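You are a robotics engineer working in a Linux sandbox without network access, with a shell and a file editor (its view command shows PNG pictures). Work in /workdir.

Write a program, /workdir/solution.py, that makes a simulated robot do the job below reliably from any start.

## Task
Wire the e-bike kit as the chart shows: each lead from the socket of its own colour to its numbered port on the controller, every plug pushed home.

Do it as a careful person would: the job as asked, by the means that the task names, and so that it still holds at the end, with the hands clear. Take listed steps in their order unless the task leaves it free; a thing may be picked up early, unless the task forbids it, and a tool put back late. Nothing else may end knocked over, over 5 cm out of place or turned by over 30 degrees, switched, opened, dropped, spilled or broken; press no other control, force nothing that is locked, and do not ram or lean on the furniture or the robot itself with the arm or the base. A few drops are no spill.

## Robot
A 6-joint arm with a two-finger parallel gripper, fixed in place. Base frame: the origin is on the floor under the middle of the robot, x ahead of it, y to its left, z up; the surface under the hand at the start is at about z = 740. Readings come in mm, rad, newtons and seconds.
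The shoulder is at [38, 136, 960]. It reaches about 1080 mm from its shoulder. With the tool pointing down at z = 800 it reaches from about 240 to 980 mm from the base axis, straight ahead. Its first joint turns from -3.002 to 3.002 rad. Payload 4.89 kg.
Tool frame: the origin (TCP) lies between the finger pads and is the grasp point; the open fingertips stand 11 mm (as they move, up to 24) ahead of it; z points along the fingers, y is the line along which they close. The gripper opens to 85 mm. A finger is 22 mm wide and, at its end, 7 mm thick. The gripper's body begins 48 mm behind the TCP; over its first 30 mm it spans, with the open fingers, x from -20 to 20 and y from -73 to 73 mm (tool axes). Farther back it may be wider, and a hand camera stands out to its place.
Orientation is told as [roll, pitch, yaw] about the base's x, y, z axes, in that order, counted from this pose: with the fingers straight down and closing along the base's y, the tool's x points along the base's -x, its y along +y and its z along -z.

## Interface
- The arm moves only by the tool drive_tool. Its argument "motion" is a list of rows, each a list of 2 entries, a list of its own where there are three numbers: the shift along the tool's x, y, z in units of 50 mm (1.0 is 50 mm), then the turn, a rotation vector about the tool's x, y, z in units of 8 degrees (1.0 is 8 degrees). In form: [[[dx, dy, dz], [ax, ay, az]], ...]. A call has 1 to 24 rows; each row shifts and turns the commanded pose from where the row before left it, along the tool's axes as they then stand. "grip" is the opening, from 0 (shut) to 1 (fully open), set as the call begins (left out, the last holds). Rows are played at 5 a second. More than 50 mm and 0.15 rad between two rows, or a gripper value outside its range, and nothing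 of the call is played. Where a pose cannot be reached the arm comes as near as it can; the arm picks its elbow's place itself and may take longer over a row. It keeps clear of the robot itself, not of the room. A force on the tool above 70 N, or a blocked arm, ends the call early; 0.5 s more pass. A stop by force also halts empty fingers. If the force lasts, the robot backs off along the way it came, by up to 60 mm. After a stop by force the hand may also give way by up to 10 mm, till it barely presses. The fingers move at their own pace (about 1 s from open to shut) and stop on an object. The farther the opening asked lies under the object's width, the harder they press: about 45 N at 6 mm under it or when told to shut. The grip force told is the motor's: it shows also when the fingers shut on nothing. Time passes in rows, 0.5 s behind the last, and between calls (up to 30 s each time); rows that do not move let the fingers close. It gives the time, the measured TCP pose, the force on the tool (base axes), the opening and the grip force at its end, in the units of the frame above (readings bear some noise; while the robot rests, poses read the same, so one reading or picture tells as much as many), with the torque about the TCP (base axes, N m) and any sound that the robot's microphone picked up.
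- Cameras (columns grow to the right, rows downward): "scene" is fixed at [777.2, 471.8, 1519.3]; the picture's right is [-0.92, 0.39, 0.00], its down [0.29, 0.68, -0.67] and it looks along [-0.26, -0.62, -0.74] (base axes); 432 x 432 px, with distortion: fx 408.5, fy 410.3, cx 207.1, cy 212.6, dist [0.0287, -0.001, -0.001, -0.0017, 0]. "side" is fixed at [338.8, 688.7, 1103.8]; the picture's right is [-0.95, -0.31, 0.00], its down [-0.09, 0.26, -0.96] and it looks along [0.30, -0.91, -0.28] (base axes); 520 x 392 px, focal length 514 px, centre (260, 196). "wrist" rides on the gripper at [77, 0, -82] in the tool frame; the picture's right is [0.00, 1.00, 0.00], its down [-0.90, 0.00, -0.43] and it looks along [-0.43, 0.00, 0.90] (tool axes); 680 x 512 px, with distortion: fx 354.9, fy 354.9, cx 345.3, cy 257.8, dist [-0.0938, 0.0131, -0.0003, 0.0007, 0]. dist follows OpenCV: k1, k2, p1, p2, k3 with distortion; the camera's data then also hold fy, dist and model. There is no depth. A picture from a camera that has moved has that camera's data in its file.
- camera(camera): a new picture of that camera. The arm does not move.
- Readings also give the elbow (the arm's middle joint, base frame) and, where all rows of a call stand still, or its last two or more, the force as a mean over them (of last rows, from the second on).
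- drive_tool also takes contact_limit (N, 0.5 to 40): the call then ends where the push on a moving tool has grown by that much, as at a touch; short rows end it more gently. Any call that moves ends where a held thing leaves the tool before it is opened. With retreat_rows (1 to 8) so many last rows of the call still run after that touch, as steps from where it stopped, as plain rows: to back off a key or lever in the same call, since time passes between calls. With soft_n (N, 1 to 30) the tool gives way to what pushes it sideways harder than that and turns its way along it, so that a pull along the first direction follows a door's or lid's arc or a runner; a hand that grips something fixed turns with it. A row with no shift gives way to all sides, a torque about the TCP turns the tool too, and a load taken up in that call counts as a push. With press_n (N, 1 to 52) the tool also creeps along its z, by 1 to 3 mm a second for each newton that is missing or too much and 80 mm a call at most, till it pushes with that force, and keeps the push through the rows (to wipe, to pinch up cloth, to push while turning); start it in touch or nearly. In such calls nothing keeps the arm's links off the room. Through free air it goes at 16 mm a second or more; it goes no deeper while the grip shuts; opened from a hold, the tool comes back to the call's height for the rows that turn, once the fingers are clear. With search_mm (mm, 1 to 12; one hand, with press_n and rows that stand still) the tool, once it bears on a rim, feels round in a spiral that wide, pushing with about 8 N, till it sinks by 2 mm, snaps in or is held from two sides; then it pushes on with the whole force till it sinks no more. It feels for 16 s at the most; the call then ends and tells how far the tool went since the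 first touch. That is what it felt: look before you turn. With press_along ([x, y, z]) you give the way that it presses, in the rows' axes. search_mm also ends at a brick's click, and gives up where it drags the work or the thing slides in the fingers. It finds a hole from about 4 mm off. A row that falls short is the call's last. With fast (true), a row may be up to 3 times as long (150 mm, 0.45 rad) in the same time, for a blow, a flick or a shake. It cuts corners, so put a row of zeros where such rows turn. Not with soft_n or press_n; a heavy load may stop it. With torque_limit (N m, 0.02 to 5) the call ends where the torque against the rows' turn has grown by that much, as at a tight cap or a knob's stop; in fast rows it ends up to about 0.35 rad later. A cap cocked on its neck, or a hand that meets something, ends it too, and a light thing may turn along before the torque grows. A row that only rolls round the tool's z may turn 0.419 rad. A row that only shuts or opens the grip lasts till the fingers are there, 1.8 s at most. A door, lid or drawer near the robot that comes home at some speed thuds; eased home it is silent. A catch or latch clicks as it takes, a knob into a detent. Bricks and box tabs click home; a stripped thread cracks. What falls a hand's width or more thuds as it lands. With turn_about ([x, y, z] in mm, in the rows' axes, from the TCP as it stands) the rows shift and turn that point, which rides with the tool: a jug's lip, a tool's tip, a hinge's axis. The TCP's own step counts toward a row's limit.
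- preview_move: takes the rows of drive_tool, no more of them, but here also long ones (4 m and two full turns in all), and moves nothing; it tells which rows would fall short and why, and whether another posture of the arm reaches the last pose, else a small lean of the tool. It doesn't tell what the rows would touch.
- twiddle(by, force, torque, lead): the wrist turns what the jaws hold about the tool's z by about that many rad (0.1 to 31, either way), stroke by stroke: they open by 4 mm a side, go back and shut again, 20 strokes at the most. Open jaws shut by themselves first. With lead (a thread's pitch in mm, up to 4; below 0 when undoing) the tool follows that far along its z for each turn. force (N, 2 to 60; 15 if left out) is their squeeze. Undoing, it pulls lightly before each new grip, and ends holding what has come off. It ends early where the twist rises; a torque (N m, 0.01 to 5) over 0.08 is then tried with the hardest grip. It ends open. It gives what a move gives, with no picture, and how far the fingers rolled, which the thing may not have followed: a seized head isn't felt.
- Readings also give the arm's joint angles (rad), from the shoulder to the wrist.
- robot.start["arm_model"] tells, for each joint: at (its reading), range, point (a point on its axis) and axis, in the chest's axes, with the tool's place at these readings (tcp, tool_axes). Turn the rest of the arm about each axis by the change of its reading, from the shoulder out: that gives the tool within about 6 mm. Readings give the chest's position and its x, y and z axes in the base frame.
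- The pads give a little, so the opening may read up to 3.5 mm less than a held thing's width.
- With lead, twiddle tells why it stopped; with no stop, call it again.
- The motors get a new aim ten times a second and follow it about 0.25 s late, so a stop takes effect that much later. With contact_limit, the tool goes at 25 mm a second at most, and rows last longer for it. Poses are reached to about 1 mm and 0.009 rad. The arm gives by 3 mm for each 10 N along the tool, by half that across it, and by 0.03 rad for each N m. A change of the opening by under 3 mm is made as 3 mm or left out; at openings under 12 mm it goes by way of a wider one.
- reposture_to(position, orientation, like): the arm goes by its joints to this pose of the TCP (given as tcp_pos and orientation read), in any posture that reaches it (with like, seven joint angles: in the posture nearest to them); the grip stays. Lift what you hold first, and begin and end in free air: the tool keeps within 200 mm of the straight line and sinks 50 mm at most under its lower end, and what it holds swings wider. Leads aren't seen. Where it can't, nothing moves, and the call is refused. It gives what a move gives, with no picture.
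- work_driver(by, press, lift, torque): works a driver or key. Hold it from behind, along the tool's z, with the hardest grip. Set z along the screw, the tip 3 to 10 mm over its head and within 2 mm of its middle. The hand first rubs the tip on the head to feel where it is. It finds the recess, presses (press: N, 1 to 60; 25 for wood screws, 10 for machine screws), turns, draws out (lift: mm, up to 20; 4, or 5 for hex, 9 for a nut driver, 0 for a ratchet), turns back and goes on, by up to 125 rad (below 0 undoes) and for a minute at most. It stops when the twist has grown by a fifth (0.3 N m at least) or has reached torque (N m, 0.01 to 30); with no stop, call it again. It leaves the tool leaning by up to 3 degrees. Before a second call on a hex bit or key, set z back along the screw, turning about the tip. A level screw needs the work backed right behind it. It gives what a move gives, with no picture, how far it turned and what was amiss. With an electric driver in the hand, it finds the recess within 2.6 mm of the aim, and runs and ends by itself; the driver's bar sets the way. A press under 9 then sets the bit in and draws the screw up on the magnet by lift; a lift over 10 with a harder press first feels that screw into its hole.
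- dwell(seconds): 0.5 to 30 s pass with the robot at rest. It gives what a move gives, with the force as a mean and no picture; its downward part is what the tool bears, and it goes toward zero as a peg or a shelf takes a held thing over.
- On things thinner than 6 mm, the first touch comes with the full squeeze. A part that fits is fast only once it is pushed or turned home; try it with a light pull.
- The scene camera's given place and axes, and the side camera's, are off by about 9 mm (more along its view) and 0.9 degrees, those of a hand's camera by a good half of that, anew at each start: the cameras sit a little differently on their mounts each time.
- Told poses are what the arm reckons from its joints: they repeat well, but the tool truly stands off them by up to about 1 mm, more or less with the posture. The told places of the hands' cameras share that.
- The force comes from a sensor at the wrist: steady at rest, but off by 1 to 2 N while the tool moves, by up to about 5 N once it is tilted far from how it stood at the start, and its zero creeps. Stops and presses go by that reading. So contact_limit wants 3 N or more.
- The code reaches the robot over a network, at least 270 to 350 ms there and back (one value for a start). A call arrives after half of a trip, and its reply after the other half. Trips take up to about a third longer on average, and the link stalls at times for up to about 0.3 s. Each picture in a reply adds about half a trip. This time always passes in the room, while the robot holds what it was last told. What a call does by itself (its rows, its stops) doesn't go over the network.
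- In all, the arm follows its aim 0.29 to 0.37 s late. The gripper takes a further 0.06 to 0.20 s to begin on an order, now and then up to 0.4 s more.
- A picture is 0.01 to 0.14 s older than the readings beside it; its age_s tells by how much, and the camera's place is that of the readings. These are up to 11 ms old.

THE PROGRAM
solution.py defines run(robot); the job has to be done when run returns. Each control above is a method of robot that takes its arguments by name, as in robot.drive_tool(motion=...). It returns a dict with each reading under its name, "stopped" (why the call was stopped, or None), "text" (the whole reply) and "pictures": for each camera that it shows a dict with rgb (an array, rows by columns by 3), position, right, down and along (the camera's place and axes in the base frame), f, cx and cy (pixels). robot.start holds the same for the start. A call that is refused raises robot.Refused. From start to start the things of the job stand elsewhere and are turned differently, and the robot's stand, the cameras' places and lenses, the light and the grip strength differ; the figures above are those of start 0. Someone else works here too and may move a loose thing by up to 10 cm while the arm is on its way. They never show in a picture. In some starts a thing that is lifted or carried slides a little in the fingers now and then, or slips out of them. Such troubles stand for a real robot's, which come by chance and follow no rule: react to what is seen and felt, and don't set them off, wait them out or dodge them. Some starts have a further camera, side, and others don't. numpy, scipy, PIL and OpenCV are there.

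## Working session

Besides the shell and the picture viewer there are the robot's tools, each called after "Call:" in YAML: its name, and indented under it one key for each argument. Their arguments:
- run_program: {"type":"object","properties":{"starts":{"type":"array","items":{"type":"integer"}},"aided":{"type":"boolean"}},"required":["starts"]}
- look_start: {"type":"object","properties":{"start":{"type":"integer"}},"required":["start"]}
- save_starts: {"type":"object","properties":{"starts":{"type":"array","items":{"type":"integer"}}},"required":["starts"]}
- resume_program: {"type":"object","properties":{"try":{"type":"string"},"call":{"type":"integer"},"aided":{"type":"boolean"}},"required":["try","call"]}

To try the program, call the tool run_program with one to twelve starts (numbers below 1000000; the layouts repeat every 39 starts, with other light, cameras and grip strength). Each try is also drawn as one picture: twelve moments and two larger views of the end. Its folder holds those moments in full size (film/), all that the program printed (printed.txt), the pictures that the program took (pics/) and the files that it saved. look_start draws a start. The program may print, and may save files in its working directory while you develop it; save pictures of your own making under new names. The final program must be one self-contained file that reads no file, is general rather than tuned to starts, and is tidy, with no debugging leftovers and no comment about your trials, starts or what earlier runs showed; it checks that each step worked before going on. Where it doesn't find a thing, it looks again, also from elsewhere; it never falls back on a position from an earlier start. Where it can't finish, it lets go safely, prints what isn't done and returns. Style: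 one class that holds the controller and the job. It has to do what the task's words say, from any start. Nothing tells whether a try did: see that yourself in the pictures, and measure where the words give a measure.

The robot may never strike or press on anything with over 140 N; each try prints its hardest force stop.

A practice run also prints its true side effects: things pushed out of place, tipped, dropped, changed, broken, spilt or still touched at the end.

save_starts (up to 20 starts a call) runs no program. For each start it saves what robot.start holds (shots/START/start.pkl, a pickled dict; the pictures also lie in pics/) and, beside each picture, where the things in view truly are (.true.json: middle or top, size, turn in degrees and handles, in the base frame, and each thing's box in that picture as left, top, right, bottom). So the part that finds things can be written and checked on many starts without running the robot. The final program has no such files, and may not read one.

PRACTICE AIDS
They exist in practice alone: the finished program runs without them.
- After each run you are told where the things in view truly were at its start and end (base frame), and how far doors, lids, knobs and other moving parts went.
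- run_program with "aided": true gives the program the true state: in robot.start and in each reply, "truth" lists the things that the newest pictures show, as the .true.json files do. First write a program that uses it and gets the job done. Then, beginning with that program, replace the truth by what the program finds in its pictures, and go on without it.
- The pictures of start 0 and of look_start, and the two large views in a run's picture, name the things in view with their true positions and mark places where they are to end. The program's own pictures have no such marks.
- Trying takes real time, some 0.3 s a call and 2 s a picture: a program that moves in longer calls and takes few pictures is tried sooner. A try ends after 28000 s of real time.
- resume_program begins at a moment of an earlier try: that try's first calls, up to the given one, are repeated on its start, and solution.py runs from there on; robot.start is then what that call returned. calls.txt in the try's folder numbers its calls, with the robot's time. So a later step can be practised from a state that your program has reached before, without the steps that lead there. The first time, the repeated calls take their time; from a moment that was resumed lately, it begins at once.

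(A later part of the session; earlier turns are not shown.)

```bash
cd /workdir && cat src/b_see.py src/c_arm.py; cat dev/x2.py dev/build.sh dev/pr.sh dev/show.py
```

```text
# ---------------------------------------------------------------- colours

def ramp(values, low, high):
    return np.clip((values - low) / (high - low), 0, 1)


def hue_and_saturation(rgb):
    rgb = np.asarray(rgb, np.float32)
    return cv2.cvtColor(rgb, cv2.COLOR_RGB2HSV)[..., 0], np.ptp(rgb, axis=-1) / (rgb.max(axis=-1) + 6)


def read_palette(views):
    """The sockets' colours, from views in the kit's frame. The palest socket serves as white."""
    ring = np.array([9 * direction(heading) for heading in range(0, 360, 30)])
    tops = np.concatenate([sample(view, view.rgb, SOCKETS[:, None] + ring) for view in views], axis=1)
    tints = np.array([np.median(200 * unit(top[top.max(axis=1) > 50]), axis=0) for top in tops])
    pale = int(np.argmin(np.ptp(tints, axis=1)))
    white = tints[pale] / tints[pale].max()
    hue, saturation = hue_and_saturation(tints[None] / white)
    return SimpleNamespace(pale=pale, white=white, tints=unit(tints), hue=hue[0], saturation=saturation[0])


def colour_map(view, palette, lead):
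    """For each pixel, from 0 to 1, how much it looks like the lead of that socket's colour."""
    rgb = cv2.GaussianBlur((view.rgb / palette.white).astype(np.float32), (0, 0), 0.6)
    hue, saturation = hue_and_saturation(rgb)
    if lead == palette.pale:
        level = np.log(rgb[..., 0] + 12)
        relief = cv2.morphologyEx(level, cv2.MORPH_TOPHAT, cv2.getStructuringElement(cv2.MORPH_ELLIPSE, (55, 55)))
        green = np.log(rgb[..., 1] + 12) - level
        likeness = ramp(relief, 0.25, 0.55) * ramp(green, 0.11, 0.06) * ramp(saturation, 0.36, 0.26)
    else:
        rivals = wrap(np.delete(palette.hue, [lead, palette.pale]) - palette.hue[lead])
        below, above = max(rivals[rivals < 0].max(initial=-60), -60) / 2, min(rivals[rivals > 0].min(initial=60), 60) / 2
        off = wrap(hue - palette.hue[lead])
        likeness = (off > below) * (off < above) * ramp(saturation / palette.saturation[lead], 0.45, 0.72)
    return cv2.GaussianBlur(likeness.astype(np.float32), (0, 0), 0.7)


# ---------------------------------------------------------------- plugs

# Half of a plug's outline, from its middle: along (towards the pin), across, whether on the front face, weight.
OUTLINE = np.array([(u, 5.75, 0, 1.0) for u in np.linspace(-10.5, 13.0, 7)]
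                   + [(-16, 4.2, 0, 1.3), (-19, 3.7, 0, 1.3), (-22, 3.3, 0, 1.3), (-26.5, 2.1, 0, 1.3)]
                   + [(15.3, t, 1, 2.0) for t in (1.5, 3.0, 3.8)])
OUTLINE = np.vstack([OUTLINE, OUTLINE * [1, -1, 1, 1]])


def outline_values(view, likeness, centres, axes, offsets):
    """The colour map along the outlines of plugs, `offsets` mm outside of them: (plugs, offsets, outline)."""
    along, across, front, _ = OUTLINE.T
    ray = unit(centres - view.eye)
    side = unit(np.cross(axes, ray))
    offsets = np.array(offsets)[:, None]
    bulge = np.abs((axes * ray).sum(axis=1))[:, None, None] * np.sqrt(np.maximum(25 - across ** 2, 0))
    points = (centres[:, None, None] + along[:, None] * axes[:, None, None]
              + (across + (1 - front) * np.sign(across) * offsets)[..., None] * side[:, None, None]
              + (front * (bulge + offsets))[..., None] * np.cross(ray, side)[:, None, None])
    return ndimage.map_coordinates(likeness, np.moveaxis(project(view, points)[..., ::-1], -1, 0), order=1)


def outline_scores(views, maps, centres, axes, margin):
    """How well plugs fit each view, up to 1: (plugs, views)."""
    values = np.stack([outline_values(v, m, centres, axes, [-margin, margin]) for v, m in zip(views, maps)], axis=1)
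    return np.average(values[:, :, 0] - values[:, :, 1], axis=-1, weights=OUTLINE[:, 3])


def fit_plug(views, maps, centre, axis, flat):
    """The plug near a guess whose outline fits best. A `flat` one keeps its height and stays level."""
    offsets = np.array([-1.4, -0.7, 0.0, 0.7, 1.4])
    wanted = np.array([1.0, 0.85, 0.5, 0.15, 0.0])[:, None]
    side = unit(np.cross(axis + [1e-6, 0, 0], UP))
    moves = np.array([[1, 0, 0, 0, 0, 0], [0, 1, 0, 0, 0, 0], [0, 0, 0, *side / 15],
                      [0, 0, 1, 0, 0, 0], [0, 0, 0, *np.cross(side, axis) / 15]])[:3 if flat else 5]

    def pose(x):
        change = x @ moves
        return (centre + change[:3])[None], unit(axis + change[3:])[None]

    def misses(x):
        return np.concatenate([(outline_values(v, m, *pose(x), offsets) - wanted).ravel() for v, m in zip(views, maps)]
                              + [0.02 * x])

    def slopes(x):
        return np.array([(misses(x + step) - misses(x - step)) / 0.5 for step in 0.25 * np.eye(len(x))]).T

    centres, axes = pose(least_squares(misses, np.zeros(len(moves)), slopes, loss="soft_l1", f_scale=0.4,
                                       max_nfev=25, xtol=1e-3).x)
    x, y, z = axes[0]
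    return SimpleNamespace(centre=centres[0], axis=axes[0], heading=np.degrees(np.arctan2(y, x)),
                           pitch=-np.degrees(np.arcsin(z)), score=outline_scores(views, maps, centres, axes, 1.8).mean())


def find_plugs(views, maps, low, high):
    """The plugs within a box that show in all views, the clearest first. One view finds those that lie flat."""
    flat = len(views) == 1
    heights = [PLUG_RADIUS] if flat else np.arange(max(low[2], PLUG_RADIUS), high[2], 2.5)
    cells = np.concatenate([level_grid(low, high, z, 2.5).reshape(-1, 3) for z in heights])
    for view, likeness in zip(views, maps):
        solid = cv2.morphologyEx((likeness > 0.4).astype(np.uint8), cv2.MORPH_CLOSE, np.ones((3, 3), np.uint8))
        depth = ndimage.map_coordinates(cv2.distanceTransform(solid, cv2.DIST_L2, 5), project(view, cells).T[::-1], order=1)
        cells = cells[depth * ((cells - view.eye) @ view.axes[:, 2]) / view.focal[0] > 3.8]
    ways = np.array([direction(heading, pitch) for pitch in ([0] if flat else range(-40, 81, 20))
                     for heading in np.linspace(0, 360, int(30 * np.cos(np.radians(pitch))), endpoint=False)])
    cells = cells[::len(cells) * len(ways) // 60000 + 1]
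    scores = np.array([outline_scores(views, maps, cells, np.tile(way, (len(cells), 1)), 2.2).mean(axis=1) for way in ways])
    plugs = []
    for _ in range(6):
        if scores.max(initial=0) < 0.4:
            break
        way, cell = np.unravel_index(scores.argmax(), scores.shape)
        plugs.append(fit_plug(views, maps, cells[cell], ways[way], flat))
        scores[np.outer(ways @ ways[way] > 0, np.linalg.norm(cells - cells[cell], axis=1) < 10)] = 0
    plugs = sorted((plug for plug in plugs if plug.score > 0.55), key=lambda plug: -plug.score)
    kept = []
    for plug in plugs:
        if not any(overlap(view, plug, better) for better in kept for view in views):
            kept.append(plug)
    return kept


def overlap(view, plug, other):
    """Whether two plugs would cover each other in the view."""
    apart = view.eye + unit(plug.centre - view.eye) * np.linalg.norm(other.centre - view.eye) - other.centre
    return abs(apart @ unit(np.cross(other.axis, other.centre - view.eye))) < 8 and np.linalg.norm(apart) < 26


def finger_lanes(plug, views, clutter, along):
    """How far out the nearest free place for a finger begins, left and right of a stretch of the plug."""
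    out = np.arange(8.0, 45.0)
    left = direction(plug.heading + 90)
    lanes = []
    for side in (left, -left):
        points = (plug.centre + np.arange(*along)[:, None] * plug.axis + out[:, None, None] * side) * [1, 1, 0] + 3 * UP
        taken = np.min([sample(view, image, points) for view, image in zip(views, clutter)], axis=0)
        blocked = np.convolve((taken > 0.5).sum(axis=1), np.ones(8), "valid") > 3
        lanes.append(np.inf if blocked.all() else out[blocked.argmin()])
    return np.array(lanes)


def blank_out(view, image, shape):
    """Clears the image where the convex hull of the points shows."""
    points = np.linspace(shape[:, None], shape[None], 9).reshape(-1, 3)
    points = points[unit(points - view.eye) @ view.axes[:, 2] > 0.45]
    if len(points):
        cv2.fillConvexPoly(image, cv2.convexHull(project(view, points).round().astype(np.int32)), 0)


# ---------------------------------------------------------------- the arm

def arm_build(start):
    """The arm's lengths and joint ranges, from the model that the robot tells."""
    model = start["arm_model"]
    chest = np.array(start["chest axes"]).T
    point, across = np.array(model["point"]), np.array(model["axis"][1])

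    def length(a, b):
        return np.linalg.norm(np.cross(point[b] - point[a], across))

    return SimpleNamespace(
        root=start["chest position"] + chest @ point[0], upper=length(1, 3), fore=length(3, 4),
        wrist=(point[5] - point[6]) @ model["axis"][5], hand=(model["tcp"] - point[5]) @ model["axis"][6],
        aside=(point[5] - point[0]) @ across, crank=(point[5] - point[4]) @ across,
        roll=np.degrees(model["range"][6][1]))


def arm_posture(arm, tcp, axes):
    """Where the wrist's joints stand for a tool pose, the reach to spare (mm) and the last joint's angle."""
    centre = tcp - arm.hand * axes[:, 2]
    x, y, _ = centre - arm.root
    swing = np.degrees(np.arctan2(y, x) - np.arcsin(arm.aside / max(np.hypot(x, y), arm.aside)))
    left = direction(swing + 90)
    link = unit(np.cross(axes[:, 2], left))
    second = centre - arm.wrist * link
    first = second - arm.crank * left
    return SimpleNamespace(
        joints=np.array([first, second, centre]), swing=swing, out=(first - arm.root) @ direction(swing),
        spare=arm.upper + arm.fore - np.linalg.norm(first - arm.root),
        roll=np.degrees(np.arctan2(link @ axes[:, 1], -link @ axes[:, 0])))


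def clearance(balls, boxes):
    """The least gap between balls (x, y, z, radius) and boxes (low, high)."""
    outside = np.maximum(boxes[:, 0] - balls[:, None, :3], balls[:, None, :3] - boxes[:, 1])
    return (np.linalg.norm(np.maximum(outside, 0), axis=-1) - balls[:, 3:]).min()


def poses_between(start, end, step, turn_step):
    change = end - start
    count = max(1.0, np.linalg.norm(change[:3]) / step, np.linalg.norm(change[3:]) / turn_step)
    return list(np.linspace(start, end, int(np.ceil(count)) + 1)[1:])


def motion_rows(poses):
    """The rows that lead from each pose to the next."""
    rows = []
    for here, there in zip(poses, poses[1:]):
        axes = hand_axes(*here[3:])
        swing = Rotation.from_matrix(axes.T @ hand_axes(*there[3:])).as_rotvec(degrees=True)
        rows.append([((there - here)[:3] @ axes / 50).tolist(), (swing / 8).tolist()])
    return rows

import pickle,time,traceback,sys
N='red green purple blue white yellow orange'.split()
class X(Wiring):
    def __init__(s,r): super().__init__(r); s.log=[]; s.tag=''
    def picture(s):
        p=super().picture(); s.log.append(dict(pic=p,tag=s.tag,pose=s.pose(),frame=s.frame,mount=s.mount,pal=s.palette,held=s.held,truth=s.reading.get('truth'))); return p
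    def tr(s,lead): return [(np.round((t['centre']-s.frame[:3])@turn('z',s.frame[3]),1).tolist(),t['tilt']) for t in s.reading.get('truth',[]) if t['name']==N[lead]+' plug']
    def say(s,*a): print(f"[{s.reading['time']:.0f} p{len(s.log)}]",*a)
    def learn_chart(s,v): super().learn_chart(v); s.say(s.frame,s.mount[:3],s.chart)
    def inspect(s,lead,*a):
        s.tag=f'insp {lead}'; P=super().inspect(lead,*a); s.tag='look'
        s.say(N[lead],*[f"{p.centre} h{p.heading:.0f} p{p.pitch:.0f} s{p.score:.2f} {p.lanes[3]}" for p in P],s.tr(lead)); return P
    def take(s,plug,pose,opening,*a):
        s.say('take',pose,opening); super().take(plug,pose,opening,*a); s.say('held',s.held.tip,round(s.held.angle,1),s.reading['opening'])
    def lay_down(s,lead): s.say('lay'); super().lay_down(lead)
    def plug_in(s,lead,hole,h):
        if s.tr(lead):
            D=[];g=s.aim
            for k in range(6):
                s.move(shifted(g,np.array([.37,.61,.83])*k),still=1); D.append((s.pose(),s.tr(lead)))
                if k==2: s.tag=f'over {lead} {hole}'; s.picture()
            s.log[-1]['dither']=D
        else: s.tag=f'over {lead} {hole}'; s.picture()
        s.say('over',hole,h,s.tr(lead)); super().plug_in(lead,hole,h)
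    def wire(s,lead):
        super().wire(lead); s.tag=f'done {lead}'; s.look([20,0,60],400,180,20); s.tag='look'
def run(robot):
    np.set_printoptions(precision=1,suppress=True,linewidth=250)
    s=X(robot)
    try: s.work()
    except Exception: traceback.print_exc(limit=-3,file=sys.stdout)
    s.say('END',len(s.filled)); pickle.dump(s.log,open('log.pkl','wb')); print(' '*3000)
#!/bin/bash
# usage: build.sh [extra dev file]
cd /workdir; cat src/[a-z]_*.py $@ > solution.py; cat src/[a-z]_*.py > dev/lib.py
#!/bin/bash
for f in "$@"; do echo == $f; cut -c1-260 $f/printed.txt | sed 's/array//g; s/  */ /g; s/\[ /[/g'; done
# show.py 'runs/009*' tagprefix|i,j,k cols scale
import sys,glob,pickle,cv2,numpy as np,re
L=[];c=int(sys.argv[3]);sc=float(sys.argv[4])
for f in sorted(glob.glob(sys.argv[1]+'/log.pkl')):
    for i,e in enumerate(pickle.load(open(f,'rb'))):
        if (str(i) in sys.argv[2].split(',')) if sys.argv[2][0].isdigit() else re.match(sys.argv[2],e['tag']):
            z=cv2.resize(e['pic']['rgb'][...,::-1],None,fx=sc,fy=sc,interpolation=cv2.INTER_AREA if sc<1 else cv2.INTER_CUBIC)
            cv2.putText(z,f"{f[9:-8]} {i} {e['tag']}",(4,14),0,.5,(0,255,255),1); L.append(z)
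while len(L)%c: L.append(L[0]*0)
cv2.imwrite('dev/m.png',np.vstack([np.hstack(L[i:i+c]) for i in range(0,len(L),c)]))
```

```bash
cd /workdir && dev/pr.sh runs/010_start22; ls runs/010_start22 runs/010_start22/film
```

```text
== runs/010_start22
[38 p7] [586.9 -179.8 740.2 0.1] [-2. 4.9 6. ] [2 0 4 1 6 3 5]
[53 p10] green [44.3 232. 5.5] h-92 p0 s0.99 [inf 8.] [84.1 230.9 5.5] h-92 p0 s0.98 [8. inf] [([44.6, 231.7, 5.8], 90), ([84.6, 230.6, 5.8], 90)]
[53 p10] take [75.7 234.2 23.5 -92.1 0. 0. ] 36.0
[66 p10] held [27. 0. 22.6] 90.0 11.8
[66 p10] lay
[90 p12] green [-130.2 -37.1 5.5] h-90 p0 s0.99 [8. 8.] [-217.8 -27.3 5.5] h-108 p0 s0.98 [8. 8.] [([-218.0, -27.7, 5.8], 90), ([-130.0, -37.9, 5.8], 89)]
[90 p12] take [-130.1 -21.1 22.5 -90.1 55. 0. ] 19.0
[105 p12] held [8.8 0. 42.5] 34.9 11.8
[125 p13] over 0 270.0 [([-146.5, 200.2, 10.8], 68), ([2.3, 96.8, 89.8], 1)]
[133 p13] probe 0 [1. 2.8 2.4 5.1 3.7 7.3]
[142 p13] push 12 [4.4 10.4 5.2 13.7 8.9 8.8 9.4 12.6 9.5 16.9 9.6 23.2]
[145 p13] ease [9.3 0. ] [([-144.5, 200.2, 7.8], 79), ([0.3, 95.8, 59.8], 1)]
[157 p15] green [-144.2 200.4 8.2] h-180 p9 s0.99 [8. 8.] [([-144.5, 200.2, 7.8], 79), ([0.3, 95.8, 59.8], 1)]
[157 p15] take [-130.6 200.4 24.2 -179.8 46. 0. ] 19.0
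[171 p15] held [10.9 0. 40.5] 34.8 11.8
[192 p16] over 8 300.0 [([106.3, 107.6, 78.8], 1), ([0.3, 95.8, 59.8], 0)]
[200 p16] probe 0 [1.4 3.3 2.3 4.8 3.2 7.1]
[211 p16] push 14 [4.3 8.9 5. 11. 5.7 14. 9.9 9. 10. 14.8 10. 17.7 10. 23.1]
[214 p16] ease [9.8 -2.8] [([105.3, 103.6, 47.8], 1), ([0.3, 95.8, 59.8], 0)]
[233 p19] blue [-4.7 255.8 5.5] h-58 p0 s1.00 [8. inf] [-39.2 236.9 5.5] h-62 p0 s1.00 [inf 8.] [([-38.4, 235.9, 5.8], 90), ([-4.3, 254.8, 5.8], 90)]
[233 p19] take [-13.5 253.8 23.5 -58. 0. 0. ] 36.0
[246 p19] held [27.6 0. 24.1] 90.1 11.8
[246 p19] lay
[270 p21] blue [-132.1 -35.3 5.5] h-92 p0 s1.00 [8. 8.] [-213.5 -24.6 5.5] h-110 p0 s1.00 [8. 8.] [([-213.0, -25.7, 5.8], 90), ([-132.0, -35.9, 5.8], 88)]
[270 p21] take [-131.6 -19.4 22.5 -91.8 55. 0. ] 19.0
[284 p21] held [9.1 0. 42.8] 35.0 11.0
[304 p22] over 1 270.0 [([-144.5, 170.2, 10.8], 66), ([1.2, 67.8, 88.8], 1)]
[312 p22] probe 0 [1.5 4.1 2.4 6. 3.8 9.3]
[321 p22] push 12 [4.3 10.7 5.3 14.9 9.3 10.5 9.3 15.8 9.4 18.5 9.5 24.4]
[324 p22] ease [9.2 1.2] [([-142.5, 171.2, 9.8], 75), ([0.2, 63.8, 59.8], 1)]
[336 p24] blue [-142.4 170.9 9. ] h-180 p15 s1.00 [8. 8.] [([-142.5, 171.2, 9.8], 75), ([0.2, 63.8, 59.8], 1)]
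[336 p24] take [-130.5 170.9 26.2 -179.9 40. 0. ] 19.0
[349 p24] held [11.6 0. 40.5] 34.8 12.2
[370 p25] over 10 305.0 [([108.1, 3.6, 76.8], 1), ([0.2, 63.8, 59.8], 1)]
[378 p25] probe 0 [1. 2.4 2.5 5.5 3. 7.1]
[384 p25] probe 2.5 [0.6 2.6 0.7 7.6]
[390 p25] probe -2.5 [0.3 2.9 0.3 7.5]
[396 p25] probe 5 [0.3 3.3 0.4 7.4]
[403 p25] probe -5 [0. 2.9 0.1 6.2 0.1 11.5]
lead for port 2: the plug did not go in
[406 p25] lay
[428 p27] blue [-130.7 150.2 12.2] h-138 p28 s1.00 [8. 8.] [([-130.6, 150.1, 11.8], 63), ([0.2, 63.8, 59.8], 0)]
[436 p29] blue [-130.7 150.2 12.8] h-139 p27 s1.00 [8. 8.] [([-130.6, 150.1, 11.8], 63), ([0.2, 63.8, 59.8], 0)]
[436 p29] take [-124.7 155.6 32. -138.6 28. 0. ] 19.0
[450 p29] held [11. 0. 40.7] 35.2 12.2
[469 p30] over 10 305.0 [([107.1, 1.6, 78.8], 0), ([0.2, 63.8, 59.8], 1)]
[479 p30] probe 0 [1.6 3.6 2.9 6.1 3.3 7.9]
[486 p30] probe 2.5 [1.3 4.6 2.8 5.1 3.6 7.8]
[496 p30] push 14 [4.8 10.2 5.5 13.4 6.1 17.1 10.2 13.1 10.2 17.1 10.3 22.2]
[498 p30] ease [10.2 3.2] [([106.1, -1.4, 48.8], 4), ([0.2, 63.8, 59.8], 1)]
[531 p35] red [-121.7 -248.8 5.5] h69 p0 s1.00 [8. 8.] [-84.4 -263.3 5.5] h69 p0 s1.00 [8. 8.] [([-121.5, -247.9, 5.8], 90), ([-83.5, -263.0, 5.8], 90)]
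[531 p35] take [-127.4 -263.7 22.5 69. 55. 0. ] 19.0
[546 p35] held [8.9 0. 42.4] 35.1 11.8
[570 p36] over 2 270.0 [([2.2, 35.8, 89.8], 1), ([-147.6, 148.2, 9.8], 71)]
[578 p36] probe 0 [0.8 3.2 2.5 5.6 3.9 9.1]
[586 p36] push 12 [4.4 11.6 5.3 15. 9.3 10.3 9.4 15.9 9.5 21.7]
[589 p36] ease [9.3 4.8] [([0.1, 31.8, 59.8], 1), ([-147.6, 145.2, 10.8], 70)]
[601 p38] red [-147.4 145.1 10.6] h177 p20 s1.00 [8. 8.] [([0.1, 31.8, 59.8], 0), ([-147.6, 145.2, 10.8], 70)]
[601 p38] take [-136.9 144.5 28.7 177. 35.4 0. ] 19.0
[615 p38] held [12.4 0. 40.5] 34.9 12.5
[635 p39] over 7 285.0 [([0.1, 31.8, 59.8], 0), ([107.4, 157.6, 76.8], 0)]
[644 p39] probe 0 [0.8 2.4 2.3 4.5 3. 6.8 3.9 8.7]
[654 p39] push 14 [4.8 11.9 5.5 15.6 8.8 11.5 10.1 12.8 10.2 18.2 10.2 23.6]
[656 p39] ease [10. 0.] [([0.1, 31.8, 59.8], 0), ([105.4, 156.6, 47.8], 1)]
[674 p42] yellow [162. 311.7 5.5] h-91 p0 s0.97 [8. 8.] [122.2 312.3 5.5] h-91 p0 s0.96 [8. 8.] []
[674 p42] take [162.3 327.6 22.5 -91. 55. 0. ] 19.0
[689 p42] held [9.5 0. 43.1] 35.2 11.8
[704 p43] over 3 270.0 []
[712 p43] probe 0 [1.1 2.8 2.2 5.5 3.8 8.6]
[720 p43] push 12 [4.5 11.8 5.3 14.9 9.3 9.1 9.4 14.5 9.5 20.2]
[722 p43] ease [9.3 3.5] []
[735 p45] yellow [-145.5 117.2 11.1] h175 p23 s0.99 [8. 8.] []
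[735 p45] take [-136.1 116.4 29.7 175.5 32.1 0. ] 19.0
[749 p45] held [12. 0. 40.6] 35.3 11.8
[761 p46] over 12 305.0 []
[770 p46] probe 0 [1.7 2.6 2.8 4.8 3.6 7.4]
[779 p46] push 14 [4.7 9.1 5.5 12. 6.1 15.5 10.1 11.1 10.2 15.6 10.2 20.3]
[781 p46] ease [10.1 1.5] []
[804 p49] purple [241.1 -269.1 5.5] h80 p0 s1.00 [8. 8.] [201.8 -261.9 5.5] h80 p0 s1.00 [8. 8.] [([202.5, -260.6, 5.8], 90), ([241.4, -267.7, 5.8], 90)]
[804 p49] take [201.3 -264.9 23.5 79.9 0. 0. ] 19.0
[818 p49] held [27.8 0. 18. ] 90.1 11.0
[818 p49] lay
[844 p51] purple [-128.2 -34. 5.5] h-108 p0 s1.00 [8. 8.] [-202. 19.2 5.5] h-127 p0 s0.80 [8. 8.] [([-128.0, -34.9, 5.8], 89), ([-201.9, 18.3, 5.8], 90)]
[844 p51] take [-123.3 -18.8 22.5 -107.8 55. 0. ] 19.0
[859 p51] held [8.8 0. 42.4] 35.0 11.8
[878 p52] over 4 270.0 [([2.0, -28.2, 88.8], 0), ([-146.7, 78.2, 11.8], 65)]
[887 p52] probe 0 [0.7 2.1 1.7 4.1 3.3 6.9 4.3 10.6]
[895 p52] push 12 [4.9 13.3 8.3 9. 9.3 13.1 9.3 18.7 9.4 23.8]
[898 p52] ease [9.1 -2.7] [([-0.0, -32.2, 59.8], 1), ([-145.8, 75.2, 10.8], 66)]
[910 p54] purple [-145.6 75.5 11.3] h179 p25 s1.00 [8. 8.] [([-0.0, -32.2, 59.8], 0), ([-145.8, 75.2, 10.8], 66)]
[910 p54] take [-136.7 75.4 30.2 179. 30.4 0. ] 19.0
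[924 p54] held [11.1 0. 40.3] 34.8 12.2
[944 p55] over 9 285.0 [([-0.0, -32.2, 59.8], 0), ([106.2, 53.6, 77.8], 0)]
[954 p55] probe 0 [0.8 1.2 2.2 3.6 2.9 5.6 4.2 7.9]
[963 p55] push 14 [4.8 10. 5.7 14. 9.9 9.3 10. 12.8 10. 17.9 10.1 23.6]
[966 p55] ease [9.9 -0.7] [([-0.0, -32.2, 59.8], 0), ([105.2, 51.6, 47.8], 0)]
[983 p58] orange [75.7 -295.3 5.5] h96 p0 s0.99 [8. 8.] [35.9 -299.4 5.5] h96 p0 s0.99 [8. 8.] []
[983 p58] take [36.2 -302.4 23.5 95.9 0. 0. ] 19.0
[997 p58] held [26.7 0. 18. ] 90.1 11.0
[997 p58] lay
[1023 p60] orange [-198.3 -27.6 5.5] h-104 p0 s0.98 [8. 8.] [-129.2 -36.9 5.5] h-92 p0 s0.98 [8. 8.] []
[1023 p60] take [-128.6 -21. 22.5 -92.1 55. 0. ] 19.0
[1037 p60] held [8.8 0. 42.8] 35.0 11.8
[1047 p61] over 5 270.0 []
[1056 p61] probe 0 [1.1 3.2 2.1 5.6 3.3 8. ]
[1065 p61] push 12 [3.8 10.1 4.7 13.6 8.9 8.6 8.9 14.5 9. 17. 9.1 22.3]
[1068 p61] ease [8.8 -0.4] []
[1080 p63] orange [-143.5 48.2 10.9] h176 p23 s0.99 [8. 8.] []
[1080 p63] take [-134.1 47.6 29.5 176.4 32.1 0. ] 19.0
[1093 p63] held [12.6 0. 39.7] 35.1 11.8
[1105 p64] over 13 305.0 []
[1115 p64] probe 0 [1.6 2.2 2.3 4.7 4. 6.8 4.4 8.8]
[1121 p64] probe 2.5 [0.6 4. 0.6 8.4]
[1129 p64] probe -2.5 [1.7 3.3 2.5 5.3 4. 7. ]
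[1139 p64] push 14 [4.4 9.2 5.4 13. 5.9 15.7 10. 10.5 10. 14.9 10.1 19.6]
[1141 p64] ease [10. 3.5] []
[1160 p67] white [268.4 255.7 5.5] h-128 p0 s0.93 [8. 8.] [236.9 280.2 5.5] h-128 p0 s0.91 [8. 8.] [([236.7, 279.3, 5.8], 90), ([268.7, 255.2, 5.8], 90)]
[1160 p67] take [238.7 282.5 23.5 -128. 0. 0. ] 19.0
[1174 p67] held [27.2 0. 18. ] 90.2 11.0
[1174 p67] lay
[1200 p69] white [-131.4 -35.8 5.5] h-90 p0 s0.89 [8. 8.] [([-131.0, -35.9, 5.8], 89), ([-57.0, -29.0, 5.8], 90)]
[1200 p69] take [-131.5 -19.8 22.5 -89.5 55. 0. ] 19.0
[1215 p69] held [8.6 0. 42.2] 34.9 11.8
[1234 p70] over 6 270.0 [([1.9, -93.2, 89.8], 0), ([-90.9, 14.0, 12.8], 61)]
[1242 p70] probe 0 [0.9 2.7 2.3 5.5 3. 8.2]
[1252 p70] push 14 [3.9 9.7 5. 12.9 5.8 16.3 9.4 11.3 9.5 17.3 9.5 22.8]
[1254 p70] ease [9.3 -2.2] [([-0.2, -96.2, 59.8], 1), ([-89.9, 14.0, 12.8], 62)]
[1266 p72] white [-90. 13.5 12.5] h172 p27 s0.88 [8. 8.] [([-0.2, -96.2, 59.8], 1), ([-89.9, 14.0, 12.8], 62)]
[1266 p72] take [-87.4 13.2 30.4 172.3 0. 0. ] 19.0
[1280 p72] held [24.3 0. 29.5] 63.0 11.8
[1280 p72] lay
[1298 p74] white [-106.9 -21.9 11.2] h-169 p26 s0.94 [8. 8.] [([-0.2, -96.2, 59.8], 0), ([-107.0, -21.9, 10.8], 65)]
[1298 p74] take [-104.3 -21.4 29. -169.1 0. 0. ] 19.0
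[1311 p74] held [24.3 0. 28.6] 64.1 12.2
[1311 p74] lay
[1328 p76] white [-106.9 -22.9 11.7] h-169 p26 s0.93 [8. 8.] [([-0.2, -96.2, 59.8], 0), ([-107.0, -22.9, 11.8], 65)]
[1328 p76] take [-104.3 -22.4 29.4 -169.3 0. 0. ] 19.0
[1342 p76] held [24.5 0. 27.9] 64.4 12.5
[1342 p76] lay
[1359 p78] white [-107.6 -20.8 12.3] h-171 p25 s0.97 [8. 8.] [([-0.2, -96.2, 59.8], 0), ([-108.0, -20.9, 11.8], 65)]
[1359 p78] take [-104.9 -20.4 30.1 -170.5 0. 0. ] 19.0
[1372 p78] held [24.2 0. 27.9] 64.9 12.5
[1372 p78] lay
[1390 p80] white [-107.9 -15.7 12. ] h-173 p25 s0.96 [8. 8.] [([-0.2, -96.2, 59.8], 0), ([-108.0, -15.9, 11.8], 65)]
[1390 p80] take [-105.2 -15.4 29.8 -172.7 0. 0. ] 19.0
[1403 p80] held [24.7 0. 27.4] 64.4 12.5
[1403 p80] lay
[1420 p82] white [-109.1 -19.8 12.5] h-172 p28 s0.91 [8. 8.] [([-0.2, -96.2, 59.8], 0), ([-109.0, -19.9, 11.8], 63)]
[1420 p82] take [-106.5 -19.4 30.4 -171.8 0. 0. ] 19.0
[1434 p82] held [23.8 0. 29. ] 62.4 12.5
[1434 p82] lay
[1450 p84] white [-110.2 -19.8 12.5] h-172 p28 s0.96 [8. 8.] [([-0.2, -96.2, 59.8], 0), ([-110.0, -19.9, 11.8], 63)]
[1450 p84] take [-102.6 -18.8 31.9 -172.1 26.7 0. ] 19.0
[1464 p84] held [11.7 0. 40.7] 35.0 12.5
[1484 p85] over 11 285.0 [([-0.2, -96.2, 59.8], 0), ([107.0, -46.4, 82.8], 2)]
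[1495 p85] probe 0 [1.2 1.2 3. 1. 4.4 3.9 5. 5.7 6.2 8.3]
[1504 p85] push 18 [7.5 11.4 7.9 13.9 8.5 17. 12.5 13.7 12.7 17.9 13. 22.6]
[1507 p85] ease [12.8 0.6] [([-0.2, -96.2, 59.8], 0), ([105.0, -51.4, 47.8], 3)]
[1519 p87] END 14
 
runs/010_start22:
calls.txt
film
film.png
log.pkl
pics
printed.txt
solution.py

runs/010_start22/film:
00_0s.png
01_50s.png
02_90s.png
03_149s.png
04_236s.png
05_374s.png
06_521s.png
07_718s.png
08_889s.png
09_1099s.png
10_1285s.png
11_1520s.png
```

View /workdir/start0/pics/000_scene.png

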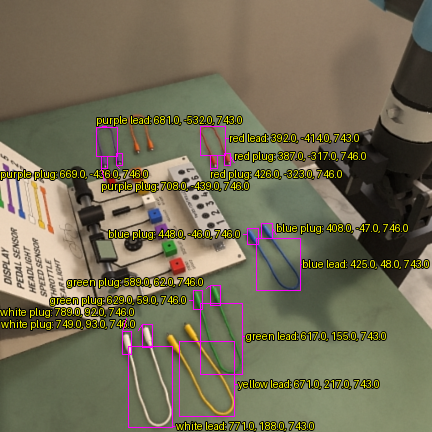

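View /workdir/runs/010_start22/film.png

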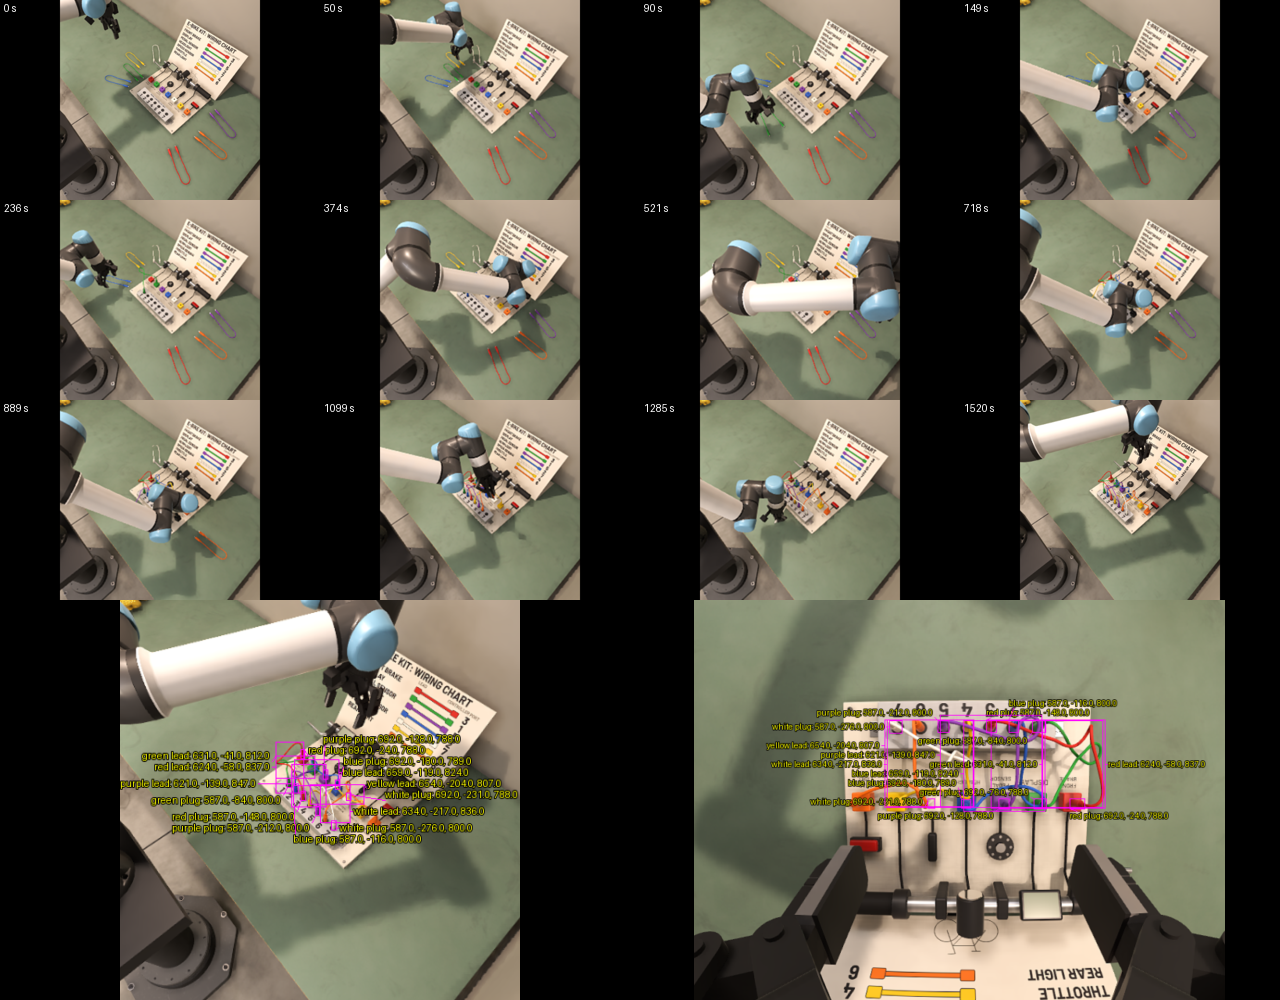

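```bash
cd /workdir && cat dev/rod3.py; cat dev/t_hand.py; cat src/b_chart.py; ls dev
```

```text
import sys,time,copy; sys.path.insert(0,'dev')
from rod import *
from multiprocessing import Pool
np.set_printoptions(precision=0,suppress=True,linewidth=200)
SY=[104,0,156,-104,52,-156,-52]
def job(a):
    kt,side,h1,ly,H2=a; A=[];Bs={h:[] for h in H2};fs=[]
    for i in (1,2,4,6):
        py=96-32*i; L=np.array([-190,py+ly]); P=np.array([0,py])
        s=Sim(.009,.007,side,kt=kt,fl=.05); s.place([-300,py,6,h1,0]); s.go(0,[*L,315,h1,45],.5)
        s.go(0,[*L,255,h1,35]); s.go(0,[*(L+P)/2,155,h1,50]); s.go(0,[0,py,115,h1,90]); s.go(0,[0,py,61,h1,90],.5); A.append(s.pts())
        c=s.grab(); fs.append(c-[0,py,0,0,0]); d0=copy.copy(s.d)
        if c[3]<0: c[3]+=360
        for h in Bs:
            s.d=copy.copy(d0); s.cur[1]=c
            s.go(1,c+[0,0,50,0,0]); s.go(1,[c[0]/2,py,225,c[3],15]); s.go(1,[40,(SY[i]+py)/2,240,h,30]); s.go(1,[105,SY[i],178,h,90]); s.go(1,[105,SY[i],49,h,90],1); Bs[h].append(s.pts())
    print(a[:4],*fs,flush=True)
    return [draw(A,str(a[:4]))]+[draw(Bs[h],f'h2={h}') for h in Bs]
jobs=eval(sys.argv[1])
with Pool(2) as p: L=sum(p.map(job,jobs),[])
sheet([cv2.resize(i,None,fx=.72,fy=.72,interpolation=cv2.INTER_AREA) for i in L],8)
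import sys,time,glob; sys.path.insert(0,'dev')
from lib import *
import pickle
np.set_printoptions(precision=1,suppress=True,linewidth=200)
N='red green purple blue white yellow orange'.split(); W=[]
for f in sorted(glob.glob(sys.argv[1]+'/log.pkl')):
    for e in pickle.load(open(f,'rb')):
        if e['tag'][:4] not in('held','over'): continue
        lead=int(e['tag'].split()[1]); v=make_view(e['pic'],e['mount'],e['frame']); P=e['pose']; R=hand_axes(*P[3:])
        T=[(((t['centre']-e['frame'][:3])@turn('z',e['frame'][3])-P[:3])@R,t['yaw'],t['tilt']) for t in e['truth'] if t['name']==N[lead]+' plug']
        t=min(T,key=lambda t:np.linalg.norm(t[0])); print(f[5:17],e['tag'],P[3:],t,(v.eye-P[:3])@R)
        c=project(v,P[:3]+R@[-5.5,0,23]).astype(int); m=colour_map(v,e['pal'],lead); sl=np.s_[c[1]-85:c[1]+85,c[0]-22:c[0]+22]
        W.append(np.vstack([(255*(v.rgb[sl][...,::-1]/255)**.6).astype(np.uint8),np.dstack([m[sl]*255]*3).astype(np.uint8)]))
cv2.imwrite('dev/m.png',cv2.resize(np.hstack(W),None,fx=2.2,fy=2.2,interpolation=cv2.INTER_CUBIC))


# ---------------------------------------------------------------- the chart

def glyphs(view, grid):
    """The dark marks of a numeral's size on a 0.5 mm grid, each as its place and its normalised shape."""
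    grey = sample(view, view.rgb.max(axis=2), grid)
    ink = 1 - (grey + 1) / (cv2.morphologyEx(grey, cv2.MORPH_CLOSE, np.ones((21, 21), np.uint8)) + 1)
    found = []
    for rows, columns in ndimage.find_objects(ndimage.label(ink > 0.35)[0]):
        patch = ink[rows, columns]
        if 22 < patch.shape[0] < 48 and 8 < patch.shape[1] < 36:
            shape = cv2.GaussianBlur(cv2.resize(patch, (16, 24), interpolation=cv2.INTER_AREA), (0, 0), 0.8).ravel()
            found.append((grid[rows, columns].mean(axis=(0, 1)), unit(shape - shape.mean())))
    return found


def port_labels(views):
    """The shape of the numeral beside each port, or None if one of them shows in no view."""
    marks = [mark for view in views for mark in glyphs(view, level_grid((-36, -118), (-10, 118), PORTS[0, 2], 0.5))]
    shapes = [[shape for place, shape in marks if abs(place[1] - port[1]) < 6] for port in PORTS]
    return np.array([unit(np.median(same, axis=0)) for same in shapes]) if all(shapes) else None


def read_chart(view, labels, palette):
    """For each socket the port that the chart gives to its colour, or None if the chart isn't clear."""
    sheet = level_grid((50, -220), (300, -90), 0, 0.5) @ turn("y", -60).T + [291, 0, 0]
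    marks = glyphs(view, sheet)
    if len(marks) < 7:
        return None
    match = labels @ np.array([shape for _, shape in marks]).T
    ports, chosen = linear_sum_assignment(-match)
    places = np.array([marks[i][0] for i in chosen])
    if match[ports, chosen].min() < 0.7 or np.ptp(places[:, 1]) > 12:
        return None
    drawn = sample(view, view.rgb, places[:, None] + [[0, y, 0] for y in range(30, 41)])
    unlike = np.linalg.norm(palette.tints[:, None] - unit(np.median(drawn, axis=1)), axis=2)
    sockets, ports = linear_sum_assignment(unlike)
    return ports if unlike[sockets, ports].max() < 0.2 else None
ba0.py
base.py
build.sh
cam.py
col.py
g.py
lib.py
m.png
m.py
m0.png
m1.png
mont.py
o.py
pr.sh
reach.py
rect.py
rod.py
rod1.py
rod2.py
rod3.py
show.py
st.py
t_chart.py
t_eye.py
t_hand.py
t_head.py
t_see.py
t_see2.py
x1.py
x2.py
```

```bash
cd /workdir && cat dev/rod.py && time python3 dev/rod3.py "[(1,-1,210,60,(45,90,270)),(1,-1,210,0,(45,90,270)),(1,1,150,-60,(90,270,300)),(1,1,210,60,(90,270,300)),(1,-1,180,100,(45,90,270)),(1,-1,150,-60,(45,90,270))]"
```

```text
import numpy as np, mujoco, cv2
from scipy.spatial.transform import Rotation as Rot, Slerp
R0=np.diag([-1.,1,-1])
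def Rz(a): return Rot.from_euler('z',a,degrees=True).as_matrix()
def Ry(a): return Rot.from_euler('y',a,degrees=True).as_matrix()
def nodes(N=14,side=1):
    s=np.linspace(0,1,N+1)*(2*118+np.pi*20); P=[]
    for t in s:
        if t<118: P.append((-22-t,0))
        elif t<118+np.pi*20: a=(t-118)/20; P.append((-140-20*np.sin(a),20-20*np.cos(a)))
        else: P.append((-140+t-118-np.pi*20,40))
    P=np.array(P); return np.c_[P[:,0],side*P[:,1],0*s]/1000
def v(a): return ' '.join(f'{x:.6g}' for x in a)
def plug(mp,o): return f'<geom type="capsule" fromto="{v(o+[-.011,0,0])} {v(o+[.0105,0,0])}" size=".0055" mass="{mp}"/><geom type="capsule" fromto="{v(o+[.012,0,0])} {v(o+[.022,0,0])}" size=".002" mass="1e-4"/>'
class Sim:
    # plug frame: x = pin direction, z = camera side; side=+1: partner on the left
    def __init__(s,k=.003,mp=.006,side=1,mu=.7,N=14,board=True,extra='',kt=1,fl=0):
        def J(t,pos='0 0 0'):
            t=t/np.linalg.norm(t); n=np.cross([0,0,1],t)
            return ''.join(f'<joint type="hinge" pos="{pos}" axis="{v(a)}" stiffness="{kk}" damping="{kk*.06}" armature="2e-7" frictionloss="{fl*k}" solimpfriction=".999 .9999 .001"/>' for a,kk in [([0,0,1],k),(n,k)]+([(t,k*kt)] if kt else []))
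        P=nodes(N,side); x=''
        for i in range(N):
            x+=f'<body name="c{i}" pos="{v(P[i]-(P[i-1] if i else 0))}">{J(P[i+1]-P[i])}<geom type="capsule" fromto="0 0 0 {v(P[i+1]-P[i])}" size=".002" mass="{.006/N}"/>'
        x+=f'<body name="B" pos="{v(P[N]-P[N-1]+[.022,0,0])}">{J(np.array([1.,0,0]),"-.022 0 0")}{plug(mp,np.zeros(3))}</body>'+'</body>'*N
        B='<geom type="box" pos=".104 0 .006" size=".15 .19 .006"/><geom type="box" pos="-.004 0 .029" size=".032 .123 .017"/>'+''.join(f'<geom type="box" pos=".105 {.052*i} .023" size=".014 .014 .011"/>' for i in range(-3,4))
        s.m=mujoco.MjModel.from_xml_string(f'''<mujoco><option timestep=".001" integrator="implicitfast" viscosity=".01" cone="elliptic"/><default><geom friction="{mu}" solref=".005 1"/></default><worldbody><geom type="plane" size="2 2 .1"/>{B if board else ''}{extra}
<body name="mA" mocap="true"/><body name="mB" mocap="true"/><body name="A"><freejoint/>{plug(mp,np.zeros(3))}{x}</body></worldbody>
<equality><weld body1="mA" body2="A" relpose="0 0 0 1 0 0 0" solref=".004 1" solimp=".99 .999 .001"/><weld body1="mB" body2="B" relpose="0 0 0 1 0 0 0" active="false" solref=".004 1" solimp=".99 .999 .001"/></equality></mujoco>''')
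        s.d=mujoco.MjData(s.m); s.N=N; s.cur=[None,None]; s.off=[np.eye(3),np.eye(3)]
    def set(s,i,c):
        s.d.mocap_pos[i]=c[:3]/1000; s.d.mocap_quat[i]=Rot.from_matrix(Rz(c[3])@Ry(c[4])@s.off[i]).as_quat(scalar_first=True); s.cur[i]=c
    def place(s,c):
        s.set(0,np.array(c,float)); s.d.qpos[:3]=s.d.mocap_pos[0]; s.d.qpos[3:7]=s.d.mocap_quat[0]; mujoco.mj_step(s.m,s.d,200)
    def go(s,i,c,wait=0,sp=150):  # x y z heading pitch(down)
        c=np.array(c,float);c0=s.cur[i]; T=max(np.linalg.norm((c-c0)[:3])/sp,np.abs(c-c0)[3:].max()/60,.05); n=int(T*200)
        for j in range(1,n+1): s.set(i,c0+(c-c0)*j/n); mujoco.mj_step(s.m,s.d,5)
        if wait: mujoco.mj_step(s.m,s.d,int(wait*1000))
    def free(s):
        b=s.d.body('B'); d=b.xmat.reshape(3,3)[:,0]
        return np.r_[b.xpos*1000,np.degrees(np.arctan2(d[1],d[0])),np.degrees(np.arcsin(-d[2]))]
    def grab(s):
        c=s.free(); s.off[1]=(Rz(c[3])@Ry(c[4])).T@s.d.body('B').xmat.reshape(3,3); s.set(1,c); s.d.eq_active[1]=1; return c
    def pts(s):
        a,b=s.d.body('A'),s.d.body('B'); da,db=a.xmat.reshape(3,3)[:,0],b.xmat.reshape(3,3)[:,0]
        return np.array([a.xpos+.024*da]+[s.d.body(f'c{i}').xpos for i in range(s.N)]+[b.xpos-.022*db,b.xpos+.024*db])*1000
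def draw(Ps,txt=''):
    im=np.full((400,330,3),255,np.uint8); sc=.5
    T=lambda p:(int(165-p[1]*sc),int(110-p[0]*sc)); F=lambda p:(int(165-p[1]*sc),int(395-p[2]*sc))
    cv2.rectangle(im,T((-46,-190)),T((254,190)),(180,180,180)); cv2.rectangle(im,T((-36,-123)),T((28,123)),(120,120,120)); cv2.rectangle(im,F((0,-123,0)),F((0,123,46)),(120,120,120))
    for i in range(-3,4): cv2.circle(im,T((0,32*i)),2,(0,0,0)); cv2.circle(im,T((105,52*i)),2,(0,0,0))
    for P,c in zip(Ps,[(0,160,0),(255,0,0),(0,0,255),(0,200,220),(160,0,160),(0,120,255),(90,90,90)]):
        for f in (T,F):
            for i in range(len(P)-1): cv2.line(im,f(P[i]),f(P[i+1]),c,4 if i in(0,len(P)-2) else 1,16)
    cv2.putText(im,txt,(2,12),0,.42,(0,0,0)); im[-1]=im[:,-1]=0; return im
def sheet(L,c,f='dev/m.png'):
    while len(L)%c: L.append(L[0]*0)
    cv2.imwrite(f,np.vstack([np.hstack(L[i:i+c]) for i in range(0,len(L),c)]))
(1, -1, 210, 60) [-75.  98.   9. 178.  20.] [-75.  98.   9. 178.  20.] [-87. 101.  13. 178.  31.] [-87. 101.  13. 178.  31.]
(1, -1, 210, 0) [ -71.   61.    9. -164.   19.] [ -88.   60.   13. -162.   29.] [ -88.   60.   13. -162.   29.] [ -88.   60.   13. -162.   29.]
(1, 1, 210, 60) [-61.  69.  10. 173.  22.] [-87.  69.  15. 171.  36.] [-87.  69.  15. 171.  36.] [-87.  69.  15. 171.  36.]
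(1, 1, 150, -60) [ -87. -101.   13. -178.   31.] [ -87. -101.   13. -178.   31.] [ -75.  -98.    9. -178.   20.] [ -75.  -98.    9. -178.   20.]
(1, -1, 180, 100) [-61.  93.  10. 168.  22.] [-56. 101.  13. 171.  29.] [-79. 101.  15. 171.  35.] [-79. 101.  15. 171.  35.]
(1, -1, 150, -60) [ -87.  -69.   15. -171.   36.] [ -87.  -69.   15. -171.   36.] [ -87.  -69.   15. -171.   36.] [ -62.  -63.    8. -166.   16.]
real	2m3.086s
user	4m2.331s
sys	0m0.138s
```

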